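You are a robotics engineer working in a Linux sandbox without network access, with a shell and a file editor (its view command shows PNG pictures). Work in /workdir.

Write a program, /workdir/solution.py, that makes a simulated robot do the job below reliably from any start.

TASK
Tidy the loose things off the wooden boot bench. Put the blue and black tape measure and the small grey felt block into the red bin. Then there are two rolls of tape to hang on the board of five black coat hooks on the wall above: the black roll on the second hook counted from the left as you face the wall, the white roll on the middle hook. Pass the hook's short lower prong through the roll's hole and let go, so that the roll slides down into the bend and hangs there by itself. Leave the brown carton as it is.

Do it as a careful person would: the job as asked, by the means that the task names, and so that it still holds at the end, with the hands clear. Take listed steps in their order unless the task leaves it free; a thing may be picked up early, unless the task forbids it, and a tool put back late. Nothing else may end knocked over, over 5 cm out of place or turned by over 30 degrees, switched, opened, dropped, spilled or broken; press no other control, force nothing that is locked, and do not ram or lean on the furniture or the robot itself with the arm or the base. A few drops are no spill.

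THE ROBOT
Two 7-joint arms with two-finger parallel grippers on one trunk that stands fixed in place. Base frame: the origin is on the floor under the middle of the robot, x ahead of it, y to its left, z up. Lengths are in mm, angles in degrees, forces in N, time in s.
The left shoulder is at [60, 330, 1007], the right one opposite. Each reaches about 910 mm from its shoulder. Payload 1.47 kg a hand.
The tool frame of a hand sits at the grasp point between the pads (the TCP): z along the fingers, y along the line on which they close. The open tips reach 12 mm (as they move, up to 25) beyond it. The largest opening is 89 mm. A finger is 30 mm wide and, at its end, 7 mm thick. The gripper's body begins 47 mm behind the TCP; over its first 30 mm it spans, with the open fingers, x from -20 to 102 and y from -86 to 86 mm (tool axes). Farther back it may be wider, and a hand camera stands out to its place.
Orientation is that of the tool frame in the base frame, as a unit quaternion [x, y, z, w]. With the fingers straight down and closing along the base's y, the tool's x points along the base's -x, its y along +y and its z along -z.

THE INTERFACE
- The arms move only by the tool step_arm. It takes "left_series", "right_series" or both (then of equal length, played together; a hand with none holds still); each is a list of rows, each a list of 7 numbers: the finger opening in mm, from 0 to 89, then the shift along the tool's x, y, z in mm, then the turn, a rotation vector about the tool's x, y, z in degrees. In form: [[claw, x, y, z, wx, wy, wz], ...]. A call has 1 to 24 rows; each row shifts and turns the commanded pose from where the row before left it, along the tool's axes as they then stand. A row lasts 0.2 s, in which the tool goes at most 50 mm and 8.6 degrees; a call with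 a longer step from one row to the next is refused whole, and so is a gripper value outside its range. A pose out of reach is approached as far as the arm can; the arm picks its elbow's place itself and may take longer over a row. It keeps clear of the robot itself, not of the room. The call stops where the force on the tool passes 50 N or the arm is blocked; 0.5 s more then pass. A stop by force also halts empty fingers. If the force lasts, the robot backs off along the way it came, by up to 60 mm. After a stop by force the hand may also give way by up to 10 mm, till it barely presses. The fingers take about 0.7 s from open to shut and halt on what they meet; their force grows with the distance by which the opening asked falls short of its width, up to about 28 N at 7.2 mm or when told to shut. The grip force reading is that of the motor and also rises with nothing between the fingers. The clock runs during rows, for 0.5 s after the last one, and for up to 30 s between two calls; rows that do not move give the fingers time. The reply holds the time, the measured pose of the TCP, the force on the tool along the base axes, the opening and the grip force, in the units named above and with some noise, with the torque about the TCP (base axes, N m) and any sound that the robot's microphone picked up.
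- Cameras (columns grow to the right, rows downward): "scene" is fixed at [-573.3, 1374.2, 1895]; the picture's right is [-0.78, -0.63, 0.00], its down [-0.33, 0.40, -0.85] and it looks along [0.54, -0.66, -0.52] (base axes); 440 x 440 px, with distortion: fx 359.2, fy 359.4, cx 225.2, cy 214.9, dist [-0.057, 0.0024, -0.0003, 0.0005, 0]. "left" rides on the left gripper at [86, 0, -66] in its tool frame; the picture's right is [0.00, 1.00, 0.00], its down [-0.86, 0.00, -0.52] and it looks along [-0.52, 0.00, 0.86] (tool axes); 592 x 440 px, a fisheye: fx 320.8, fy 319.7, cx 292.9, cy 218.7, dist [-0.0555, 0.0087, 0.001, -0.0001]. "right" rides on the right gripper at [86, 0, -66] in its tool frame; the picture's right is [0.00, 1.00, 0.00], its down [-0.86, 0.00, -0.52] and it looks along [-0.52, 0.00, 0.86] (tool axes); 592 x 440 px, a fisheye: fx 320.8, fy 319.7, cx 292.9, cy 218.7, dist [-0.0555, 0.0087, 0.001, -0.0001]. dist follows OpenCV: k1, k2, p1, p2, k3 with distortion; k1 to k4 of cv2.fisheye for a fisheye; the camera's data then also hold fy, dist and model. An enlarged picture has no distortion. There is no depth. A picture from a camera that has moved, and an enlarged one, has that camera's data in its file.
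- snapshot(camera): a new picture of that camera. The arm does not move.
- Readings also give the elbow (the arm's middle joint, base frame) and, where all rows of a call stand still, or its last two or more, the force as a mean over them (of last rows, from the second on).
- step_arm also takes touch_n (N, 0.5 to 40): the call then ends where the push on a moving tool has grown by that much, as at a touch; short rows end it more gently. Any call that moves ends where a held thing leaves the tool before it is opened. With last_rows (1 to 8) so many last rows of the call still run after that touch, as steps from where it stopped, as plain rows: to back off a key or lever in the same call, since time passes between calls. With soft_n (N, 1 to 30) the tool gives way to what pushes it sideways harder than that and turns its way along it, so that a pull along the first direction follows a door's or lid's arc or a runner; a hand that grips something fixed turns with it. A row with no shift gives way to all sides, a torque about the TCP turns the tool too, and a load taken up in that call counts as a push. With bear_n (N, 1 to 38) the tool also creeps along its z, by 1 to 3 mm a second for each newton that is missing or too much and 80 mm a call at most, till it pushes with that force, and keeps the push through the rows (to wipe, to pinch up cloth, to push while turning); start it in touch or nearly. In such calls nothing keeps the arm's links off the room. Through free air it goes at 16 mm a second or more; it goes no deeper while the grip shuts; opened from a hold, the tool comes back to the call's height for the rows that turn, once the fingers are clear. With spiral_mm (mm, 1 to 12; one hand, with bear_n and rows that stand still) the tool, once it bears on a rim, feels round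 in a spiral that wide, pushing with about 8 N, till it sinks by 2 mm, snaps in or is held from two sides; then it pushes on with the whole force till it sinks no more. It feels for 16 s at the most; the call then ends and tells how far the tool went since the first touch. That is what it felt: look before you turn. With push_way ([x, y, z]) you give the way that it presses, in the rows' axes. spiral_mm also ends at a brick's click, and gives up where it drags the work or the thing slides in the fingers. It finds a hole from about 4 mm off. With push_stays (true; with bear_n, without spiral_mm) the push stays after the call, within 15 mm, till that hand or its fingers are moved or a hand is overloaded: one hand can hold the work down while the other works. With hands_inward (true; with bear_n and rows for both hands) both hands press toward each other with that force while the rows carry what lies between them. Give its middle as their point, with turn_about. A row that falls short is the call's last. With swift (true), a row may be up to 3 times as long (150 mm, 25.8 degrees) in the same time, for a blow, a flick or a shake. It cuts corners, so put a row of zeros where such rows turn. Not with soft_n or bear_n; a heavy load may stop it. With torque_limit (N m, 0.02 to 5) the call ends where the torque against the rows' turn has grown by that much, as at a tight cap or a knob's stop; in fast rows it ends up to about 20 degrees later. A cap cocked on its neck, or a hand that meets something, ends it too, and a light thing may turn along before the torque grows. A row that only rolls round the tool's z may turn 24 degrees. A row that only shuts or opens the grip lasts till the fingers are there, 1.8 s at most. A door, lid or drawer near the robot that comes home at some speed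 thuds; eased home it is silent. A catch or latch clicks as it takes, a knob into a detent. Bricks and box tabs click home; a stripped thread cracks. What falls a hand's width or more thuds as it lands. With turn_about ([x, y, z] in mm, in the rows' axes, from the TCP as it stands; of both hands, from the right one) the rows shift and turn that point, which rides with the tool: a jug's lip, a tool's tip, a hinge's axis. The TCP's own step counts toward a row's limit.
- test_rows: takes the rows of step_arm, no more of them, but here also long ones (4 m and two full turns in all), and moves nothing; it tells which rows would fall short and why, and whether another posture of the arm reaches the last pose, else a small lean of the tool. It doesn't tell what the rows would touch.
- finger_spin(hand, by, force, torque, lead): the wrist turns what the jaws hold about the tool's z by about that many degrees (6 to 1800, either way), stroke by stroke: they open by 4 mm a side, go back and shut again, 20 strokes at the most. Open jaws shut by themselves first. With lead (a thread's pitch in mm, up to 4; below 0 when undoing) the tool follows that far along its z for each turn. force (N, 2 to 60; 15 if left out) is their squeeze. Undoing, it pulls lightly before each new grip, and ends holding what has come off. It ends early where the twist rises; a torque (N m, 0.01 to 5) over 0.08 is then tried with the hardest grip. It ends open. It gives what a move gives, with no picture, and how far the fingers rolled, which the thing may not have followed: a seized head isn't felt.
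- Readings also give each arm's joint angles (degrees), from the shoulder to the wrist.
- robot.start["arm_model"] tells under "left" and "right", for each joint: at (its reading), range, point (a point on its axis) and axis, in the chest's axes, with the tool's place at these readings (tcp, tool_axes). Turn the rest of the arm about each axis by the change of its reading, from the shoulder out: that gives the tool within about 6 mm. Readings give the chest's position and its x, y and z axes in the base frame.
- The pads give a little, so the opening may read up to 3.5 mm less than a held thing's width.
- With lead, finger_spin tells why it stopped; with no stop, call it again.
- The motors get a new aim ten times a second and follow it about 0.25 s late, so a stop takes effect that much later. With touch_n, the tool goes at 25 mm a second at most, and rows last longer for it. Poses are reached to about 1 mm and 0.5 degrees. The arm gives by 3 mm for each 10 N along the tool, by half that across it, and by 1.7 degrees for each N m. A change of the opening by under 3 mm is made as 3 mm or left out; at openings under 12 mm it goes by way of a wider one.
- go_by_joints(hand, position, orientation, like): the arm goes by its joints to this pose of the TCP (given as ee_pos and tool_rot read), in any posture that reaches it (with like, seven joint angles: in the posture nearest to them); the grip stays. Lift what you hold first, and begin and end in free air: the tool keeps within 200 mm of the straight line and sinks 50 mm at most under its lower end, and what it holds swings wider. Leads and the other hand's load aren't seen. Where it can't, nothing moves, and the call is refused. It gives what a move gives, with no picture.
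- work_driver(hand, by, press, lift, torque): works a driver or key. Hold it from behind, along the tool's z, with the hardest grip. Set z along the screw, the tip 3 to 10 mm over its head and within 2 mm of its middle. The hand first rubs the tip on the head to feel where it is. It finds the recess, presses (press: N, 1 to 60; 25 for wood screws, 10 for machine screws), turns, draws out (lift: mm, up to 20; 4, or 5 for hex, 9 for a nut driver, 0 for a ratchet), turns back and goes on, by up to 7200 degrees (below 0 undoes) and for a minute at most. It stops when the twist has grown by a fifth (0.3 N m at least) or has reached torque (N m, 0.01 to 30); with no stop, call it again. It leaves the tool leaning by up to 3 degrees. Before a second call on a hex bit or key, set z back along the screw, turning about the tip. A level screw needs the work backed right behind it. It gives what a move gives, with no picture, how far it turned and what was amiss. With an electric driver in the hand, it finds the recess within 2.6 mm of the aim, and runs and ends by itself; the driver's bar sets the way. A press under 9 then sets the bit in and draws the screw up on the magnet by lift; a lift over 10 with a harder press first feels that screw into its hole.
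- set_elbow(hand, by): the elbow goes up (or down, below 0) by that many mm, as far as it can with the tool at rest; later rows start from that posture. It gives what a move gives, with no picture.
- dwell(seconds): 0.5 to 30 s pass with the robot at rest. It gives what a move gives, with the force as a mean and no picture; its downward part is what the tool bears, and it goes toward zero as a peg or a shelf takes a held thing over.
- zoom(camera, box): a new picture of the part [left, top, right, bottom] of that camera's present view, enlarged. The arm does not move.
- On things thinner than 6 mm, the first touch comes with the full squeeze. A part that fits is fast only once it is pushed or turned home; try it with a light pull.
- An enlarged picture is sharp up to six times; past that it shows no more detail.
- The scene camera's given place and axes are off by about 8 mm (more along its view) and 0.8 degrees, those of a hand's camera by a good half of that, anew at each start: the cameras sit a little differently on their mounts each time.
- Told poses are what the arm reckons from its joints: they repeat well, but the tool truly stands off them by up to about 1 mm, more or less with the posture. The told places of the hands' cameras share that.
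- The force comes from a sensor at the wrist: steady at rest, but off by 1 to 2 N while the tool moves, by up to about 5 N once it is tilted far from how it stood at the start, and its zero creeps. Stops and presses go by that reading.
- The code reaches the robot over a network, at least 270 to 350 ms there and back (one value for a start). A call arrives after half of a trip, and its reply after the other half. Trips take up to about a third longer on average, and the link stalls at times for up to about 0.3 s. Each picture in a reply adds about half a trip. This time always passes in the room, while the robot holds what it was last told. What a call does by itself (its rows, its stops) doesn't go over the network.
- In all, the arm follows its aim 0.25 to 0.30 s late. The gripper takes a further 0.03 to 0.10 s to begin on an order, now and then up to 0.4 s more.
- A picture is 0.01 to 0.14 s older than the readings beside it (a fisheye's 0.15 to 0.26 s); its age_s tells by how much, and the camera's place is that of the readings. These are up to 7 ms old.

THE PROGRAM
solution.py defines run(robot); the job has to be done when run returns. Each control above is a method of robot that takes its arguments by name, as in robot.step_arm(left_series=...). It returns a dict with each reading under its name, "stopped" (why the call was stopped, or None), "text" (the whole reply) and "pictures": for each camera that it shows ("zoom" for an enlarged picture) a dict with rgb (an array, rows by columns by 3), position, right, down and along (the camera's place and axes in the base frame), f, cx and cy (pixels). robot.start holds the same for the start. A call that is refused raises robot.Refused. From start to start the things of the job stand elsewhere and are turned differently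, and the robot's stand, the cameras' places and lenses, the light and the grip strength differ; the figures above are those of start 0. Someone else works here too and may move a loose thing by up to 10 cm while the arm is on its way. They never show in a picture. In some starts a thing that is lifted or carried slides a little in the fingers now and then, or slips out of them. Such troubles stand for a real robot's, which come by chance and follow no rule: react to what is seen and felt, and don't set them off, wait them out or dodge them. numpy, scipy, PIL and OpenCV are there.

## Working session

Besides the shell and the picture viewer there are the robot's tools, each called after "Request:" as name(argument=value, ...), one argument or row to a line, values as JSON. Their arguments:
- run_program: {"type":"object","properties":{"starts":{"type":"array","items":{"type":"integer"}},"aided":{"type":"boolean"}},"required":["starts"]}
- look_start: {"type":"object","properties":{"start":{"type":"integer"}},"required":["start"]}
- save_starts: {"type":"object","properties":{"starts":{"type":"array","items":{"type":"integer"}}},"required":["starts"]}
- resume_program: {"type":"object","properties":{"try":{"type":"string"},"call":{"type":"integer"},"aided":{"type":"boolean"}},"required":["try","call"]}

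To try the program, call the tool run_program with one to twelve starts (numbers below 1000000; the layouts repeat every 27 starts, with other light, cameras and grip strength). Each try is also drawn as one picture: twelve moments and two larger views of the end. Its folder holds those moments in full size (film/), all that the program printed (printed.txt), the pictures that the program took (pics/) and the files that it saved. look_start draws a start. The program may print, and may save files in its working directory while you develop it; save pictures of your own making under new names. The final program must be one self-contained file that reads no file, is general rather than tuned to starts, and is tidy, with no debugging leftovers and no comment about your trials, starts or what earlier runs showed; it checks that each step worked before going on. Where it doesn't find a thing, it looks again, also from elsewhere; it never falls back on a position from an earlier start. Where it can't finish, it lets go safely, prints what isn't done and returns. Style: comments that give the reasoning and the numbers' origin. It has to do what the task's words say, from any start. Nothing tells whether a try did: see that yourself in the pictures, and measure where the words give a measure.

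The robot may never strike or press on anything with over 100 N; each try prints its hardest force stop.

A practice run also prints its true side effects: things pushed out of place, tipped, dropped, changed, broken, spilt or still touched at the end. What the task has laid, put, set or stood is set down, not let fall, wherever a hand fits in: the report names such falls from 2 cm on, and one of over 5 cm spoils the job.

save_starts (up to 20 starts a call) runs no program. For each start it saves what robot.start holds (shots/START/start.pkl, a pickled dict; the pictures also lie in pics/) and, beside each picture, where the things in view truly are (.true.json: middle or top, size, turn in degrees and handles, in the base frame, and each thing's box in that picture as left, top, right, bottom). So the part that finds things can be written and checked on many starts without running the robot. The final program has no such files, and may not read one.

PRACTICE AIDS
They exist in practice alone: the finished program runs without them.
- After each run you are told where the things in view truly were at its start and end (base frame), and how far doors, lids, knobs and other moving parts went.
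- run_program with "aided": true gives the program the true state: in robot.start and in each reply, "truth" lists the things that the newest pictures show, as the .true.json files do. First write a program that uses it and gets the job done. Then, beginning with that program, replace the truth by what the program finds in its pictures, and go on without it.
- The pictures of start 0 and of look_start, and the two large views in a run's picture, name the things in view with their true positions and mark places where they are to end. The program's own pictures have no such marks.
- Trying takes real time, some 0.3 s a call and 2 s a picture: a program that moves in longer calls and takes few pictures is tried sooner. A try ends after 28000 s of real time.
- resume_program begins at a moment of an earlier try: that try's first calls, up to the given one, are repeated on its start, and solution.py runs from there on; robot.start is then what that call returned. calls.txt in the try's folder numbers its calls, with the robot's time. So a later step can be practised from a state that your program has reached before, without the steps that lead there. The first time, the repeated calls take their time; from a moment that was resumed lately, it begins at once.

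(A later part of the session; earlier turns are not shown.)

```bash
cd /workdir && ls && wc -l parts/* && cat parts/e_chain* parts/f_space*
```

```text
base.py
build.sh
cam.py
cols.py
dev.py
ed.py
fcal.py
final.py
hb.py
kin.py
linkage_old.py
m0.txt
m1.txt
m2.py
mock.py
mont.py
old
parts
pics
rows.pkl
runs
shots
show.py
solution.py
start0
t.py
t2.py
t3.py
t4.py
t5.py
t6.py
t7.py
t8.py
tab.py
tc.py
tr.py
tv.py
view
x_meas.py
x_plan.py
x_sw.py
x_sw2.py
x_sw3.py
x_sw4.py
  178 parts/a_geometry.py
  111 parts/b_things.py
  275 parts/c_vision.py
  112 parts/d_rack.py
  139 parts/e_chain.py
  159 parts/f_space.py
   95 parts/g_arm.py
  104 parts/h_grasps.py
  418 parts/i_job.py
 1591 total


# ---------------------------------------------------------------------------------------------- an arm's joints
# A posture is an array of the seven joint angles.

def apply(matrix, vector):
    return (matrix @ vector[..., None])[..., 0]


def angle_about(axis, a, b):
    return np.degrees(np.arctan2(dot(axis, np.cross(a, b)), dot(a, b) - dot(axis, a) * dot(axis, b)))


def triad(a, b):
    """Axes of which the first lies along `a` and the second toward `b`."""
    normal = unit(np.cross(a, b))
    return np.stack(np.broadcast_arrays(unit(a), np.cross(normal, unit(a)), normal), -1)


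def meet(a, cos_a, b, cos_b):
    """The two unit vectors that make given angles with the unit vectors `a` and `b`; NaN where there are none."""
    cos = dot(a, b)
    inside = ((cos_a - cos_b * cos)[..., None] * a + (cos_b - cos_a * cos)[..., None] * b) / (1 - cos ** 2)[..., None]
    across = np.sqrt(1 - dot(inside, inside))[..., None] * unit(np.cross(a, b))
    return np.stack([inside + across, inside - across])


class Chain:
    """The arm model of the robot's description, in the base frame."""

    def __init__(self, start, side):
        model, chest = start["arm_model"][side], frame(np.transpose(start["chest axes"]), start["chest position"])
        self.at, (self.low, self.high) = np.array(model["at"]), np.transpose(model["range"])
        self.points = carry(chest, np.array(model["point"]))
        self.axes = unit(apply(chest[:3, :3], np.array(model["axis"])))
        self.tool = chest @ frame(np.transpose(model["tool_axes"]), model["tcp"])
        self.shoulder = self.points[1]
        # Balls that cover the arm, measured on pictures of it: the link that each rides on, its middle, its radius.
        a, (shoulder, elbow, wrist, flange) = self.axes * np.sign(self.axes[0, 2]), self.points[[1, 3, 4, 6]]
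        self.riders, self.middles, self.radii = map(np.array, zip(
            (0, shoulder, 52), (1, shoulder + 80 * a[1], 50), (1, shoulder + 70 * a[1] + 100 * a[2], 50),
            (1, shoulder + 130 * a[2], 52), (2, shoulder + 210 * a[2], 48), (2, elbow + 15 * a[3], 50),
            (3, elbow - 75 * a[3], 48), (3, wrist - 260 * a[4] - 62 * a[3], 46), (3, wrist - 250 * a[4], 46),
            (3, wrist - 180 * a[4], 45), (4, wrist - 125 * a[4], 44), (4, wrist - 65 * a[4] - 55 * a[5], 30),
            (4, wrist - 40 * a[5], 42), (5, wrist + 20 * a[5], 45), (5, flange - 100 * a[6], 48),
            (5, flange - 35 * a[6], 42)))

    def links(self, postures):
        """How each of the seven links has moved from where the model has it."""
        turns = [turn(self.axes[k], postures[..., k] - self.at[k]) for k in range(7)]
        moves = [frame(axes, point - axes @ point) for axes, point in zip(turns, self.points)]
        return np.stack(list(itertools.accumulate(moves, np.matmul)), -3)

    def pose(self, postures):
        return self.links(postures)[..., 6, :, :] @ self.tool

    def elbow_height(self, postures):
        return carry(self.links(postures)[..., 2, :, :], self.points[3])[..., 2]

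    def balls(self, postures, hand):
        """The middles and the radii of the arm's balls, followed by those given for the hand."""
        links = self.links(postures)[..., [*self.riders, *[6] * len(hand)], :, :]
        middles = np.vstack([self.middles, carry(self.tool, hand[:, :3])])
        return apply(links[..., :3, :3], middles) + origin(links), np.r_[self.radii, hand[:, 3]]

    def slack(self, postures):
        """How far the joints are from their ends, at the least."""
        return np.minimum(postures - self.low, self.high - postures).min(-1)

    def reaches(self, poses):
        """A quick test for stacks of poses: the wrist's centre lies 247 mm behind the TCP and 76 mm aside, and gets
        649 mm from the shoulder at the most. 10 mm of that are kept in hand."""
        shoulder = carry(inverse(poses), self.shoulder)
        return np.hypot(norm(shoulder[..., :2]) - 76, shoulder[..., 2] + 247) < 639

    @np.errstate(invalid="ignore", divide="ignore")
    def solve(self, pose):
        """All postures that reach a pose, for angles of the last joint that are 5 degrees apart.

        With that angle given, the wrist's centre is known. Its distance sets the elbow, the right angle between
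        the fifth and the sixth axis sets the elbow's swing, and the rest are the angles of two rotations.
        """
        axes, points = self.axes, self.points
        d7 = np.arange(self.low[6], self.high[6], 5.0) - self.at[6]
        sixth = pose @ inverse(self.tool) @ shift(*points[6]) @ spin(axes[6], -d7) @ shift(*-points[6])
        wrist, turned6 = carry(sixth, points[4]) - self.shoulder, sixth[:, :3, :3]
        upper, fore = (v - axes[3] * (v @ axes[3]) for v in (self.shoulder - points[3], points[4] - points[3]))
        bend = np.arccos((upper @ upper + fore @ fore - dot(wrist, wrist)) / (2 * norm(upper) * norm(fore)))
        given = angle_about(axes[3], upper, fore)
        d4 = np.sign(given) * np.degrees(bend) - given
        elbow = turn(axes[3], d4)
        bent_wrist, bent_axis = points[3] + elbow @ (points[4] - points[3]) - self.shoulder, elbow @ axes[4]
        forearm = meet(unit(wrist), dot(unit(bent_wrist), bent_axis), turned6 @ axes[5], 0)
        turned3 = triad(wrist, forearm) @ np.swapaxes(triad(bent_wrist, bent_axis), -1, -2)
        rest = np.swapaxes(turned3 @ elbow, -1, -2) @ turned6
        d5 = angle_about(axes[4], axes[5], rest @ axes[5])
        d6 = angle_about(axes[5], axes[4], turn(axes[4], -d5) @ rest @ axes[4])
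        upper_arm = turned3 @ axes[2]
        raised = meet(axes[0], upper_arm @ axes[0], axes[1], np.zeros(d5.shape))
        d1, d2 = angle_about(axes[0], raised, upper_arm), angle_about(axes[1], axes[2], raised)
        d3 = angle_about(axes[2], axes[1], turn(axes[1], -d2) @ turn(axes[0], -d1) @ turned3 @ axes[1])
        postures = np.stack(np.broadcast_arrays(d1, d2, d3, d4, d5, d6, d7), -1).reshape(-1, 7) + self.at
        middle = (self.low + self.high) / 2
        postures = (postures - middle + 180) % 360 - 180 + middle
        return postures[self.slack(postures) > 0]

    def track(self, postures, poses):
        """The postures along poses that lie close together. In straight moves the robot's joints turn as little
        as they can, with a radian of the tool counting as much as 300 mm."""
        trail = [postures]
        for pose in poses:
            for _ in range(2):
                links = self.links(postures)
                tool, axes = links[..., 6, :, :] @ self.tool, apply(links[..., :3, :3], self.axes)
                levers = origin(tool)[..., None, :] - apply(links[..., :3, :3], self.points) - origin(links)
                rates = np.concatenate([np.cross(axes, levers) / 300, axes], -1)
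                error = np.concatenate([(origin(pose) - origin(tool)) / 300,
                                        np.cross(tool[..., :3, :3], pose[..., :3, :3], axis=-2).sum(-1) / 2], -1)
                damped = np.swapaxes(rates, -1, -2) @ rates + 1e-4 * np.eye(6)
                postures = postures + np.degrees(rates @ np.linalg.solve(damped, error[..., None]))[..., 0]
            trail.append(postures)
        return np.stack(trail, -2)

    def steer(self, postures, aims):
        """The postures on the way toward others: straight to their poses, and then up or down with the elbow.

        The robot sets the elbow's height to about 5 mm, so that helps only while it changes by 0.5 mm a degree.
        """
        postures, aims = np.broadcast_arrays(postures, aims)
        poses = self.pose(aims)
        trail = self.track(postures, glide([self.pose(postures), poses], 30, 6))
        for _ in range(12):
            last = trail[:, -1]
            further = self.track(last + limited(aims - last, 8), [poses])[:, -1]
            useful = np.abs(self.elbow_height(further) - self.elbow_height(last)) > 0.5 * norm(further - last) + 0.5
            if not useful.any():
                break
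            trail = np.concatenate([trail, np.where(useful[:, None], further, last)[:, None]], 1)
        return trail


# ---------------------------------------------------------------------------------------------- choosing ways

# The trunk as boxes (lowest and highest corner): pedestal, plate, post, head, and the columns under the shoulders.
TRUNK = np.array([[(-120, -120, 0), (120, 120, 675)], [(-135, -465, 675), (165, 465, 742)],
                  [(-133, -33, 742), (-67, 33, 1500)], [(-165, -90, 1470), (30, 90, 1605)],
                  [(8, 278, 742), (112, 382, 1007)], [(8, -382, 742), (112, -278, 1007)]], float)
UPPER_ARM, FOREARM, WRIST, HAND = 1, 6, 12, 16  # the first of an arm's balls that belongs to each part
PER_DEGREE = 0.15  # the cost of turning the joints; a cost of 1 is about as bad as a grasp that is 1 mm off centre
RANDOM = np.random.default_rng(0)


def calm(trail):
    """A margin for each step of a trail: the joints leap near a posture in which the arm locks."""
    return 6 * (20 - np.abs(np.diff(trail, axis=-2)).max(-1))


@dataclass
class Target:
    """The postures at a roomy pose, `entry`, from which a piece of work can be done, with their costs."""
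    entry: np.ndarray
    postures: np.ndarray
    costs: np.ndarray

    def cost_from(self, postures):
        return (PER_DEGREE * norm(postures[..., None, :] - self.postures) + self.costs).min(-1)

    def before(self, onward):
        """This target, with the cost of going on to another."""
        return Target(self.entry, self.postures, self.costs + onward.cost_from(self.postures))


class Space:
    """Where an arm can be with a load, between the room, the trunk and the other arm.

    The robot keeps clear of itself but not of the room, and long straight moves run its joints into their ends.
    So the posture for each piece of work is chosen here, and the way there is planned with a model of the joints.
    """

    def __init__(self, room, chain, load, other_balls):
        self.room, self.chain, self.other_balls = room, chain, other_balls
        self.hand = HAND_BALLS
        if load:
            size = np.array(load[0].shape.size)
            radius = norm(size[1:] if load[0].shape is ROLL else size) / 2
            self.hand = np.vstack([HAND_BALLS, (*carry(load[1], size / 2 * Z), radius)])

    def margin(self, postures):
        """How far postures are from all that limits them, in mm or the like; above 0 is enough for slow moves.

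        The hand's distance from the room isn't part of it, since the hand has to come close to its work.
        """
        middles, radii = self.chain.balls(postures, self.hand)
        others, other_radii = self.other_balls

        def gap(part, balls, sizes):
            return (norm(middles[..., part, None, :] - balls[..., None, :, :]) - radii[part, None] - sizes).min((-1, -2))

        outer = middles[..., FOREARM - 2:, None, :]
        to_trunk = from_box(np.maximum(TRUNK[:, 0] - outer, outer - TRUNK[:, 1])).min(-1) - radii[FOREARM - 2:]
        to_room = self.room.distance(middles[..., UPPER_ARM:HAND, :]) - radii[UPPER_ARM:HAND]
        return np.min([to_room.min(-1) - 15, to_trunk.min(-1) - 10, gap(slice(FOREARM - 2, None), others, other_radii) - 20,
                       gap(slice(WRIST, None), middles[..., :FOREARM, :], radii[:FOREARM]) - 10,
                       gap(slice(HAND, None), middles[..., FOREARM:WRIST, :], radii[FOREARM:WRIST]) - 10,
                       3 * (self.chain.slack(postures) - 3),
                       2 * (postures[..., 3] - 38)], 0)  # the elbow is straight at 22 degrees

    def hand_room(self, poses):
        return (self.room.distance(carry(poses, self.hand[:, :3])) - self.hand[:, 3]).min(-1)

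    def is_clear(self, start, goal):
        """Whether the hand has 20 mm of room on a straight move, or else about as much as at its ends."""
        rooms = self.hand_room(np.array([start, *glide([start, goal], 20, 6)]))
        return rooms.min() > min(20, rooms[0], rooms[-1]) - 3

    def is_at_hand(self, arm, work):
        """Whether an arm can go on to some work by a short, straight move."""
        return (is_near(arm.pose, work[0], 110, 25) and self.is_clear(arm.pose, work[0])
                and self.trace(arm.angles, [arm.pose, *work])[1] > 0)

    def roomy(self, pose):
        """The nearest pose, higher up or further from the wall, in which the hand has room for a quick move."""
        back, up = grid(np.arange(0, 241, 20), np.arange(0, 151, 30))
        poses = shift(*(np.outer(Z, up) - np.outer(self.room.wall[:3, 0], back))) @ pose
        return poses[np.argmin(np.hypot(back, up) + 100 * np.maximum(40 - self.hand_room(poses), 0))]

    def trace(self, postures, path):
        """Where straight moves along a path take the postures at its start, and the least margin on the way."""
        trail = self.chain.track(postures, glide(path, 30, 6))
        return trail[..., -1, :], np.minimum(self.margin(trail[..., 1:, :]), calm(trail)).min(-1)

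    def target(self, work):
        """The target for straight moves along the poses `work`, of which the first is in free air; or None."""
        postures = self.chain.solve(work[-1])
        margins = self.margin(postures)
        postures, margins = postures[margins > 5], margins[margins > 5]
        if not len(postures):
            return None
        entry = self.roomy(work[0])
        postures, on_the_way = self.trace(postures, [*work[::-1], entry])
        margins = np.min([margins, on_the_way, self.margin(postures) - 10], 0)
        good = margins > 5
        return Target(entry, postures[good], 0.8 * np.maximum(50 - margins[good], 0)) if good.any() else None

    def route(self, start, target):
        """Postures that lead to one of the target's, and the test that the steps between them have passed; or None."""
        top = origin(np.array([self.chain.pose(start), target.entry]))[:, 2].max() + 100

        def plain(postures):
            return np.minimum(self.margin(postures), self.hand_room(self.chain.pose(postures)))

        def sheltered(postures):
            place = carry(self.chain.pose(postures), self.hand[-1, :3])
            (x, y, _), (low, high) = np.moveaxis(carry(inverse(self.room.wall), place), -1, 0), self.room.bench_ends()
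            return np.min([plain(postures), x + BENCH_DEPTH, y - low, high - y, top - place[..., 2]], 0)

        # Each search has the margin that it needs, by how much its goal may be dearer than the best, and its rounds.
        searches = [(plain, 35, 6, 12), (plain, 15, 25, 20), (plain, 15, np.inf, 50)]
        if len(self.hand) > len(HAND_BALLS):  # a load may slip, so it goes straight or else stays low over the bench
            searches[:2] = (plain, 15, 30, 0), (sheltered, 30, 15, 12), (sheltered, 15, np.inf, 30)
        costs = PER_DEGREE * norm(target.postures - start) + target.costs
        postures, extra = target.postures[costs.argsort()], np.sort(costs) - costs.min()
        for margin, needed, dearer, rounds in searches:
            def is_free(trails, relief=0, margin=margin, needed=needed):
                """For each step of some trails. One that starts with too little margin need only gain some."""
                margins = margin(trails)
                least = np.minimum(needed - relief, margins[:, :1] - 3 + norm(trails - trails[:, :1]) / 2)
                return (margins > least)[:, 1:] & (calm(trails) > needed - relief)

            goals = postures[(extra < dearer) & (margin(postures) > needed)]
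            path = next(paths(self.chain, start, goals, is_free, rounds), None) if len(goals) else None
            if path is not None:
                return path[np.r_[norm(np.diff(path, axis=0)) > 1, True]], is_free
        return None


def paths(chain, start, goals, is_free, rounds):
    """Trails from a posture to one of the goals: first those on which the tool goes straight, then roundabout ones.

    For these a tree grows from either end, in turn, toward random postures and toward the other's new tips.
    """
    for trails in (chain.steer(start, goals), chain.steer(goals, start)[:, ::-1]):
        yield from trails[is_free(trails).all(1) & (norm(trails[:, 0] - start) + norm(trails[:, -1] - goals) < 5)]
    trees, tips = [[[start]], [[goal] for goal in goals]], goals  # each node is kept as the branch that leads to it
    for side in itertools.islice(itertools.cycle((0, 1)), rounds):
        nodes = np.array([branch[-1] for branch in trees[side]])
        aims = np.vstack([tips, RANDOM.uniform(chain.low, chain.high, (30, 7))])
        parents = cdist(aims, nodes).argmin(1)
        trails = chain.steer(nodes[parents], nodes[parents] + limited(aims - nodes[parents], 60))
        lengths = is_free(trails).cumprod(1).sum(1)
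        ends = trails[np.arange(len(aims)), lengths]
        branches = [trees[side][parent] + [*trail[1:n + 1]] for parent, trail, n in zip(parents, trails, lengths)]
        for k in np.flatnonzero(norm(ends - aims)[:len(tips)] < 5):
            path = np.array(branches[k] + trees[1 - side][k - len(tips)][::-1])
            yield path[::-1] if side else path
        grown = np.flatnonzero(norm(ends - nodes[parents]) > 10)[-40:]
        tips = ends[grown]
        trees[side] += [branches[k] for k in grown]
```

```bash
cd /workdir && cat parts/g_arm* parts/h_grasps*
```

```text
# ---------------------------------------------------------------------------------------------- moving an arm

class Arm:
    def __init__(self, robot, side):
        self.robot, self.side, self.chain = robot, side, Chain(robot.start, side)
        self.load = None  # what the hand holds: the thing, and its pose in the tool frame
        self.read(robot.start)
        self.home, self.home_angles, self.opening = self.pose, self.angles, WIDE_OPEN
        picture = robot.start["pictures"][side]
        # Most of the first picture is grey wall and floor, which tells the camera's colour cast.
        colours = picture["rgb"][60:-60, 100:-100].reshape(-1, 3) + 1.0
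        self.cast = np.median(colours / colours[:, 1:2], 0)
        self.mount = calibrate(picture, self.pose, self.width, self.cast)

    def read(self, reply):
        self.pose = frame(Rotation.from_quat(reply[f"{self.side}_tool_rot"]).as_matrix(), reply[f"{self.side}_ee_pos"])
        self.width, self.angles = reply[f"{self.side}_gripper_width"], np.array(reply[f"{self.side}_joint angles"])
        self.force = np.array(reply[f"{self.side}_contact_force"])

    def view(self, picture=None):
        """A picture of the hand's camera in which the hand itself is marked as hidden."""
        view = View(picture or self.robot.snapshot(camera=self.side)["pictures"][self.side], self.mount, self.cast)
        for part in (PALM, *finger_parts(self.width)):
            view.hidden |= view.region(carry(self.pose, part), 3)
        return view

    def is_out(self):
        return not is_near(self.pose, self.home, 20, 10)

    def was_stopped(self, reply):
        """Take in the reply to a move. Raises if what was held is gone."""
        self.read(reply)
        if self.load and reply["stopped"]:
            self.rest()  # empty fingers need a moment to shut
        if self.load and self.width < 8:
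            thing, self.load = self.load[0], None
            thing.last_place = origin(self.pose)
            raise Setback(f"the {thing.name} slipped out of the fingers")
        return bool(reply["stopped"])

    def play(self, poses, **options):
        """Go to one pose in each row. Returns whether the arm was stopped."""
        for part in np.array_split(np.array(poses), (len(poses) + 23) // 24):
            rows = [[self.opening, *step_between(a, b).tolist()] for a, b in itertools.pairwise([self.pose, *part])]
            if self.was_stopped(self.robot.step_arm(**{f"{self.side}_series": rows}, **options)):
                return True
            if not is_near(self.pose, part[-1], 12, 4):
                raise Setback(f"the {self.side} arm fell short")
        return False

    def follow(self, path, mm=30.0):
        """Move through free air, straight from pose to pose, by so much in each row."""
        if self.play(glide([self.pose, *path], mm, 7.5)):
            raise Setback(f"the {self.side} arm was stopped on its way")

    def settle(self, goal):
        """Go to a nearby pose, and take out what is left of the error."""
        for _ in range(2):
            if not is_near(self.pose, goal, 0.6, 0.4):
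                self.follow([goal], 20)

    def feel(self, goal, force):
        """Move slowly till the goal or a touch. Returns whether it touched."""
        return self.play(glide([self.pose, goal], 5, 2), touch_n=force)

    def drive(self, postures, is_free):
        """Go along a route, each time to the furthest posture that is in reach. Returns whether it got to the end.

        go_by_joints isn't used for this, since it may choose quite another posture and sweep through the room.
        """
        while len(postures):
            trails = self.chain.steer(self.angles, postures)
            reached = np.flatnonzero(is_free(trails, relief=10).all(1) & (norm(trails[:, -1] - postures) < 8))
            if not len(reached):
                return False
            goal, postures = trails[reached[-1], -1], postures[reached[-1]:]
            if not is_near(self.pose, self.chain.pose(goal), 12, 4):
                self.follow([self.chain.pose(goal)], 30 if self.load else 45)
                continue
            rise, postures = self.chain.elbow_height(goal) - self.chain.elbow_height(self.angles), postures[1:]
            if abs(rise) > 4:  # the robot stops about 3 mm short
                self.was_stopped(self.robot.set_elbow(hand=self.side, by=float(rise + 3 * np.sign(rise))))
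        return True

    def grip(self, opening):
        if opening != self.opening:
            self.opening = float(opening)
            self.play([self.pose])

    def rest(self):
        """Wait a moment. Returns the mean force on the tool, which is exact only at rest."""
        self.read(self.robot.dwell(seconds=0.5))
        return self.force


# ---------------------------------------------------------------------------------------------- choosing grasps

HOVER = 115.0   # from this much higher a load passes over the bin (60 mm), even if it has slid down to the tips
MARGIN = 3.5    # the least room that is left between the hand and anything else
CONFIRMED = 35, 17  # a look holds good for grasps that lie within so many mm and degrees of where it was taken


@dataclass
class Grasp:
    pose: np.ndarray
    held: np.ndarray  # the thing's pose in the tool frame
    opening: float    # on the way in
    width: float      # what the fingers should read when shut
    cost: float


def above(pose):
    return shift(z=HOVER) @ pose


def loosened(width):
    """The opening that lets go of a thing."""
    return min(width + 10, WIDE_OPEN)


def usable_grasps(room, thing, base, hands, costs, opening, width):
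    """Those poses of the hand, given in the frame `base`, in which it has room; little room costs extra."""
    poses = base @ hands
    room_left = room.clearance(carry(poses, hand_points(opening, width)), ignore=thing, bench=3)
    return [Grasp(pose, inverse(hand), opening, width, cost + 3 * max(15 - left, 0))
            for pose, hand, cost, left in zip(poses, hands, costs, room_left) if left >= MARGIN]


def block_grasps(room, thing):
    """Grasps across the width or, if need be, the length. The hand may lean about the line of closing."""
    length, width, height = thing.shape.size
    grasps = []
    for across, along, yaws, price in ((width, length, (0, 180), 0), (length, width, (90, 270), 25)):
        yaw, lean, slide = grid(yaws, (-20, -10, 0, 10, 20, 30, 38, 45, 52), np.array((0, -0.15, 0.15)) * along)
        # The point 14 mm up the pads goes over the middle, as low as half the height or as the pads' corners allow.
        lowest = 4 + 14 * np.cos(np.radians(lean)) + 16 * np.abs(np.sin(np.radians(lean)))
        hands = (spin(Z, yaw) @ shift(slide, 0, np.maximum(height / 2, lowest)) @ spin(Y, -lean) @ DOWN
                 @ shift(z=14 - tip_reach(across)))
        costs = price + 0.6 * np.abs(lean) + np.abs(slide)
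        for play, surcharge in ((22, 0), (12, 15)):
            grasps += usable_grasps(room, thing, thing.pose, hands, costs + surcharge,
                                    min(across + play, WIDE_OPEN), across)
    return grasps


def roll_grasps(room, thing):
    """Grasps on the roll's wall, left or right of the hole, with the camera over the part that will hang on the prong.

    Leaning by 30 degrees, the hand is level at the hook, and its camera looks straight along the roll's axis.
    The flat pad bridges the inside of the curve, so the 18 mm wall reads as 25 mm with its middle at 43 mm.
    """
    yaw, lean, side = grid(np.arange(-90, 91, 15), (30, 38, 45), (1, -1))
    base = frame(room.wall[:3, :3], origin(thing.pose)) @ spin(Z, yaw)
    hands = shift(0, 43 * side, 28.5) @ spin(Y, -lean) @ DOWN @ shift(z=-5)
    return usable_grasps(room, thing, base, hands, 0.3 * np.abs(yaw) + 3 * (lean - 30), 50.0, 25.0)


def bin_spots(tray, thing, waiting):
    """Poses for a thing on the bin's floor, with costs. If another is waiting, it goes to the far end."""
    x, y, yaw = grid(np.arange(-45, 46, 15), np.arange(-72, 73, 12), np.arange(0, 360, 15))
    poses = tray.pose @ shift(x, y, BIN_FLOOR) @ spin(Z, yaw)
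    if waiting is None or waiting.pose is None:
        return poses, 0.1 * np.hypot(x, y)
    return poses, 0.1 * np.abs(x) - 0.8 * np.abs(y) - 0.1 * norm(origin(poses) - origin(waiting.pose))


def bench_spots(room, tray, thing, source, near):
    """Poses on the bench with plenty of room around them, about and between two points; cheaper near the second."""
    ends, (low, high) = carry(inverse(room.wall), np.array([source, near]))[:, 1], room.bench_ends()
    ys = np.arange(max(ends.min() - 240, low + 90), min(ends.max() + 240, high - 90), 30)
    x, y, yaw = grid(np.arange(-280, -100, 35), ys, np.arange(0, 360, 30))
    poses, needed = room.wall @ shift(x, y) @ spin(Z, yaw), norm(np.array(thing.shape.size[:2])) / 2 + 20
    free = room.distance(origin(poses), ignore=thing, bench=-1) > needed
    if tray.pose is not None:
        free &= ~tray.covers(origin(poses))
    return poses[free], 0.3 * norm(origin(poses[free]) - near)


def set_down_work(room, arm, load, width, start, spots):
    """Ways down to one of the spots with a load, such that there is room to open the fingers, the best first.

    Each comes as its cost, the pose above and the pose below.
    """
    (thing, held), (places, costs) = load, spots
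    poses = places @ inverse(held)
    costs = costs + 0.25 * angle_between(poses, start)
    order = np.argsort(costs)
    order = order[(arm.chain.reaches(poses) & arm.chain.reaches(above(poses)))[order]]
    hand = hand_points(loosened(width))
    for batch in np.array_split(order, len(order) // 200 + 1):
        # The thing itself gets 5 mm more room than the hand, since it may sit a little differently in the fingers.
        batch = batch[room.clearance(carry(places[batch], thing.shape.points()), ignore=thing, bench=-1) > MARGIN + 5]
        left = room.clearance(carry(poses[batch], hand), ignore=thing, bench=1)
        totals = costs[batch] + 3 * np.maximum(15 - left, 0)
        for k in np.argsort(totals):
            if left[k] >= MARGIN:
                yield totals[k], [above(poses[batch[k]]), poses[batch[k]]]
```

```bash
cd /workdir && cat parts/i_job* | head -330
```

```text
# ---------------------------------------------------------------------------------------------- the job

class Job:
    def __init__(self, robot):
        self.robot = robot
        self.arms = [Arm(robot, side) for side in ("left", "right")]
        self.bin = Thing("red bin", "red", [BIN])
        self.black, self.white = Thing("black roll", "black", [ROLL]), Thing("white roll", "white", [ROLL])
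        self.measure = Thing("tape measure", "blue and black", tape_measure_shapes())
        self.block = Thing("felt block", "grey", block_shapes())
        # They are sought in this order, so that a roll or the carton's label isn't taken for something smaller.
        self.room = Room(things=[self.bin, Thing("carton", "brown", [CARTON]), self.black, self.white,
                                 self.measure, self.block])
        self.hung = []
        self.tried = []  # the grasps that were used in the present step

    # ------------------------------------------------------------------ looking at the bench

    def update(self, view, held=None):
        """Take in what a view shows of the bench. Returns the things that it shows."""
        room = self.room
        # The wall's direction is known best from afar, its distance from close by.
        room.wall = refit_wall(view, room.wall, 0.1)[0]
        on_bench, seen = bench_region(view, room), []
        for thing in room.things:
            if thing is held or thing in self.hung:
                continue
            found = locate(view, room.wall, on_bench, thing, self.bin)
            if found:
                seen.append(thing)
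                shape, pose, sureness = found
                distance = norm(origin(pose) - view.eye) / sureness ** 2  # a poor view counts as a distant one
                moved = thing.pose is None or norm(origin(pose) - origin(thing.pose)) > 0.03 * distance
                if moved or distance < max(thing.seen_from, 450):
                    thing.shape, thing.pose, thing.seen_from, thing.last_place = shape, pose, distance, origin(pose)
            if thing.pose is not None and (thing.shape is ROLL or found and thing.shape is CARTON):
                view.hidden |= view.region(carry(thing.pose, thing.shape.points()))
        return seen

    def look(self, arm):
        view = arm.view()
        if arm.load:
            thing, held = arm.load
            view.hidden |= view.region(carry(arm.pose @ held, thing.shape.points()), 12)
        return self.update(view, arm.load and arm.load[0])

    def first_look(self):
        views = [arm.view(self.robot.start["pictures"][arm.side]) for arm in self.arms]
        self.room.wall = find_wall(views)
        for yaw in (25, -25):  # no bench in view: turn the cameras to the sides, where they stand
            if self.room.wall is None:
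                for arm in self.arms:
                    arm.follow([arm.home @ spin(Z, yaw)])
                    views.append(arm.view())
                self.room.wall = find_wall(views)
        if self.room.wall is None:
            raise Setback("the bench was not found")
        for view in views:
            self.update(view)

    def nearest_first(self, place):
        """The arms by their distance from a place. One that is at work already has a head start."""
        return sorted(self.arms, key=lambda arm: norm(arm.chain.shoulder - place) - 150 * arm.is_out())

    def visit(self, poses):
        """Bring either hand to the first of some poses that can be reached. Returns its arm, or None."""
        arms = self.nearest_first(origin(poses[0]))
        return next((arm for arm in arms for pose in poses if self.travel(arm, [pose])), None)

    def search(self, thing):
        """Look for a thing from higher up: first where it was seen last, then all along the bench."""
        wall, (low, high) = self.room.wall, self.room.bench_ends()
        stations = [(along, 400) for along in np.linspace(low + 150, high - 100, 4)]
        if thing.last_place is not None:
            last = carry(inverse(wall), thing.last_place)[1]
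            stations = [(last, 260), (last + 90, 330), (last - 90, 330),
                        *sorted(stations, key=lambda station: abs(station[0] - last))]
        for along, height in stations:
            # Leaning by 30 degrees, the camera looks straight down at the middle of the bench.
            places = wall @ shift(np.array([-230, -290, -350]), np.clip(along, low, high), height)
            arm = self.visit(places @ spin(Y, -30) @ DOWN)
            if arm:
                arm.grip(WIDE_OPEN)  # shut fingers would hide the middle of the picture
                if thing in self.look(arm):
                    return
        thing.pose = None
        raise Setback(f"the {thing.name} was not found")

    # ------------------------------------------------------------------ getting about

    def other(self, arm):
        return self.arms[arm is self.arms[0]]

    def space(self, arm, load, alone=True):
        """The space of an arm; if `alone`, as it will be once the other arm is parked."""
        other = self.other(arm)
        posture = other.home_angles if alone and other.is_out() else other.angles
        return Space(self.room, arm.chain, load, other.chain.balls(posture, HAND_BALLS))

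    def travel(self, arm, work, onward=None, alone=True):
        """Go to the first of the poses `work`, in a posture in which straight moves along them can follow, and from
        which the target `onward` is near. Returns whether there was a way."""
        if alone and self.other(arm).is_out():
            if not self.space(arm, arm.load).target(work):
                return False
            self.park(self.other(arm))
        space = self.space(arm, arm.load, alone=False)
        if space.is_at_hand(arm, work):
            arm.follow(work[:1])
            return True
        for _ in range(8):
            target = space.target(work)
            if not target:
                break
            way_out = space.roomy(arm.pose)
            posture, margin = space.trace(arm.angles, [arm.pose, way_out])
            draw_back = not is_near(arm.pose, way_out, 1, 1) and margin > min(space.margin(arm.angles), 0) - 5
            route = space.route(posture if draw_back else arm.angles, target.before(onward) if onward else target)
            if route is None:
                break
            if draw_back:
                arm.follow([way_out])
            if arm.drive(*route) and space.trace(arm.angles, [arm.pose, *work])[1] > 0:
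                arm.follow(work[:1])
                return True
        return False

    def park(self, arm):
        if arm.is_out():
            self.travel(arm, [arm.home], Target(arm.home, arm.home_angles[None], np.zeros(1)), alone=False)

    def park_both(self):
        for arm in self.arms:
            self.park(arm)

    # ------------------------------------------------------------------ picking up and setting down

    def plan(self, thing, deliveries):
        """The cheapest arm and grasp with which a thing can be taken and also delivered, and the delivery's target.

        deliveries(arm, load, grasp) yields the ways to deliver it, each as a cost and the poses of that work.
        """
        grasps = (roll_grasps if thing.shape is ROLL else block_grasps)(self.room, thing)
        best, choice = np.inf, None
        for arm in self.nearest_first(origin(thing.pose)):
            empty, options = self.space(arm, None), []
            for grasp in grasps:
                if arm.chain.reaches(np.array([grasp.pose, above(grasp.pose)])).all():
                    # After a setback another grasp gets its chance. The one that the hand is over already is kept
                    # if at all possible, since every other needs a new look.
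                    used = sum(np.allclose(grasp.held, other.held) for other in self.tried)
                    away = not is_near(arm.pose, above(grasp.pose), *CONFIRMED)
                    options.append((grasp.cost + 30 * used + 80 * away + 20 * self.other(arm).is_out(), grasp))
            for cost, grasp in sorted(options, key=lambda option: option[0])[:80]:
                if cost + 25 > best:  # the ways cost about that much at the least
                    break
                load, work = (thing, grasp.held), [above(grasp.pose), grasp.pose]
                laden = self.space(arm, load)
                targets = ((price, laden.target(poses)) for price, poses in deliveries(arm, load, grasp))
                price, onward = next((pair for pair in itertools.islice(targets, 8) if pair[1]), (0, None))
                fetch = onward and empty.target(work)
                if fetch:
                    total = cost + price + fetch.before(onward).cost_from(arm.angles)
                    if total < best:
                        best, choice = total, (arm, grasp, onward)
        if choice is None:
            raise NoWay(f"no way was found to take the {thing.name} where it belongs")
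        return choice

    def take(self, thing, deliveries):
        """Pick a thing up. It may have been moved meanwhile, so the hand goes down only right after a look
        from straight above has confirmed the plan. Returns the arm."""
        seen_from = None
        for _ in range(7):
            if thing.pose is None:
                self.search(thing)
            arm, grasp, onward = self.plan(thing, deliveries)
            goal = above(grasp.pose)
            arm.grip(min(arm.opening, grasp.opening))  # the narrower opening is the safer one on the way
            if not self.travel(arm, [goal, grasp.pose], onward):
                self.tried.append(grasp)
                continue
            arm.grip(grasp.opening)
            if seen_from is not None and is_near(seen_from, goal, *CONFIRMED):
                break
            seen_from = arm.pose if thing in self.look(arm) else None
            if seen_from is None:
                self.search(thing)
        else:
            raise Setback(f"the hand did not come to stand over the {thing.name}")
        self.tried.append(grasp)
        arm.settle(goal)
        if arm.feel(grasp.pose, 4) and origin(arm.pose)[2] > origin(grasp.pose)[2] + 3:
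            raise Setback(f"the hand touched something on its way down to the {thing.name}")
        arm.grip(0)
        if abs(arm.width - grasp.width) > 7:
            width = arm.width
            arm.grip(grasp.opening)
            raise Setback(f"the fingers shut to {width:.0f} mm on the {thing.name}")
        arm.load, thing.pose = (thing, grasp.held), None
        arm.follow([goal], 15)
        return arm

    def set_down(self, arm, spots):
        """Put what the hand holds on the best of spots(), as they are after a look from close by."""
        thing, held = arm.load
        for _ in range(4):
            self.look(arm)
            start = arm.pose
            options = itertools.islice(set_down_work(self.room, arm, arm.load, arm.width, start, spots()), 30)
            over, down = next((work for _, work in options if self.travel(arm, work)), (None, None))
            if over is None:
                raise Setback(f"no place was found for the {thing.name}")
            if is_near(start, over, 60, 45):
                break
        arm.settle(over)
        # The thing may have slid down between the pads, so it is the touch that tells where it stands.
        touched = arm.feel(shift(z=-12) @ down, 3)
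        if not touched or origin(arm.pose)[2] > origin(down)[2] + 50:
            raise Setback(f"the {thing.name} did not come to stand where it should")
        arm.load, thing.pose, thing.seen_from = None, down @ held, np.inf
        thing.last_place = origin(thing.pose)
        arm.grip(loosened(arm.width))
        arm.follow([over], 25)

    def move(self, thing, spots):
        """Take a thing to one of spots(), and see where it has come to stand."""
        arm = self.take(thing, lambda arm, load, grasp: set_down_work(self.room, arm, load, grasp.width, grasp.pose,
                                                                      spots()))
        self.set_down(arm, spots)
        if thing not in self.look(arm):
            self.search(thing)

    def stow(self, thing, waiting):
        """Put a thing into the bin; by way of a nearer spot on the bench, if no arm and grasp serve at both ends."""
        for _ in range(3):
            if self.bin.pose is None:
                self.search(self.bin)
            try:
                self.move(thing, lambda: bin_spots(self.bin, thing, waiting))
            except NoWay:
                source, target = origin(thing.pose), origin(self.bin.pose)
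                if not self.bin.covers(source):  # if it fell in and the hand doesn't fit there, it may stay
                    self.move(thing, lambda: bench_spots(self.room, self.bin, thing, source, target))
            if self.bin.covers(origin(thing.pose)):
                return
        raise Setback(f"the {thing.name} could not be brought to the bin")

    # ------------------------------------------------------------------ the rolls

    def find_hooks(self):
        """Look at the wall from in front of the rolls, then from further along it, till all five hooks show."""
        wall = self.room.wall
        rolls = [origin(roll.pose) for roll in (self.black, self.white) if roll.pose is not None]
        middle = carry(inverse(wall), np.mean(rolls or [arm.chain.shoulder for arm in self.arms], 0))[1] - 60
        places = [middle, middle - 300, middle + 300]
        for _ in range(5):
            arm = places and self.visit(wall @ shift(np.array([-330, -280, -400]), places.pop(0), 920)
                                        @ spin(Y, -115) @ DOWN)
            rack, hooks = find_rack(arm.view(), wall) if arm else (None, 0)
            if hooks == 5:
                self.room.rack = rack
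                return
            if rack is not None:
                places.insert(0, carry(inverse(wall), origin(rack))[1])
        raise Setback("the five hooks were not found")

    def hanging_work(self, load, hook):
        """The hand's poses for seeing the hook over the roll's rim and for threading, if it has room there."""
        poses = np.array([threading_pose(hook, SIGHTING, SIGHTING_LIFT), threading_pose(hook, READY),
                          threading_pose(hook, HOME + 4)]) @ inverse(load[1])
        hand = carry(poses[-1], hand_points(RELEASE))
        if all(other.distance(hand).min() > 10 for other in self.hung):
            yield 0, [*poses, poses[-1] @ spin(Y, -10)]  # the hand will have to make up for the roll's sagging

    def measure_grip(self, arm):
        """Take a picture and find in it how the roll sits in the fingers: it can pivot there, and slide out."""
        (roll, held), view = arm.load, arm.view()
        pivot, slide = grid(np.arange(-45, 46, 3), np.arange(-24, 25, 2))
        pose, support = refit_roll(view, arm.pose @ spin(Y, pivot) @ held @ shift(z=slide))
        if support < 0.3:
            raise Setback(f"the {roll.name} could not be made out in the fingers")
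        arm.load = roll, inverse(arm.pose) @ pose
        for ring in (pose, *(other.pose for other in self.hung)):
            view.hidden |= view.region(carry(ring, ROLL.hull), 4)
        return view

    def aim(self, arm, number):
        """Line the roll up with the gap. Roll and hooks are measured in one picture, so the camera's error cancels."""
        for doubt in (8, 4, 4, 4, 4):
            rack, shares = refit_rack(self.measure_grip(arm), self.room.rack, doubt)
            if shares.sum() < 1:
                self.room.rack = None
                raise Setback("the hooks could not be made out from close by")
            self.room.rack, hook = rack, hook_pose(rack, number)
            work = [threading_pose(hook, depth) @ inverse(arm.load[1]) for depth in (READY, HOME + 4)]
            lined_up = is_near(arm.pose, work[0], 2, 2)
            if not self.travel(arm, work):
                raise Setback("the hook is out of reach, as the roll now sits in the fingers")
            arm.settle(work[0])
            if lined_up:
                return hook
        raise Setback("the roll could not be lined up with the hook")

    def thread(self, arm, hook):
        """Slide the roll onto the lower prong. Returns whether a picture shows it far enough on.

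        Forces are exact only at rest, and from about 6 N the roll pivots in the fingers. So it goes in steps too
        short to build up that force, and after each step it gives way to what it touches.
        """
        to_tool, axes, free = inverse(arm.load[1]), threading_pose(hook, 0)[:3, :3], arm.rest()
        depth, lift, aside = NEAR, 0.0, 0.0
        if arm.feel(threading_pose(hook, depth) @ to_tool, 4):
            return False
        for _ in range(45):
            up, left, back = push = (arm.rest() - free) @ axes
            touching = norm(push) > 1.0
            if depth >= (SECURE + 2 if touching else HOME) or abs(lift) > 6:
                break
            if touching:  # the upper prong pushes down; anything else is the lower prong's tip
                lift += -0.7 if up < -0.3 * norm(push) else 0.7
                aside += 0.7 * left / norm(push)
                depth -= 1.5 * (back > 1.5)
            else:
                depth += 2.5
            arm.play([threading_pose(hook, depth, lift, aside) @ to_tool])
        self.measure_grip(arm)
        top = carry(inverse(threading_pose(hook, 0)) @ arm.pose @ arm.load[1], np.array([47.0, 0, 0]))
```

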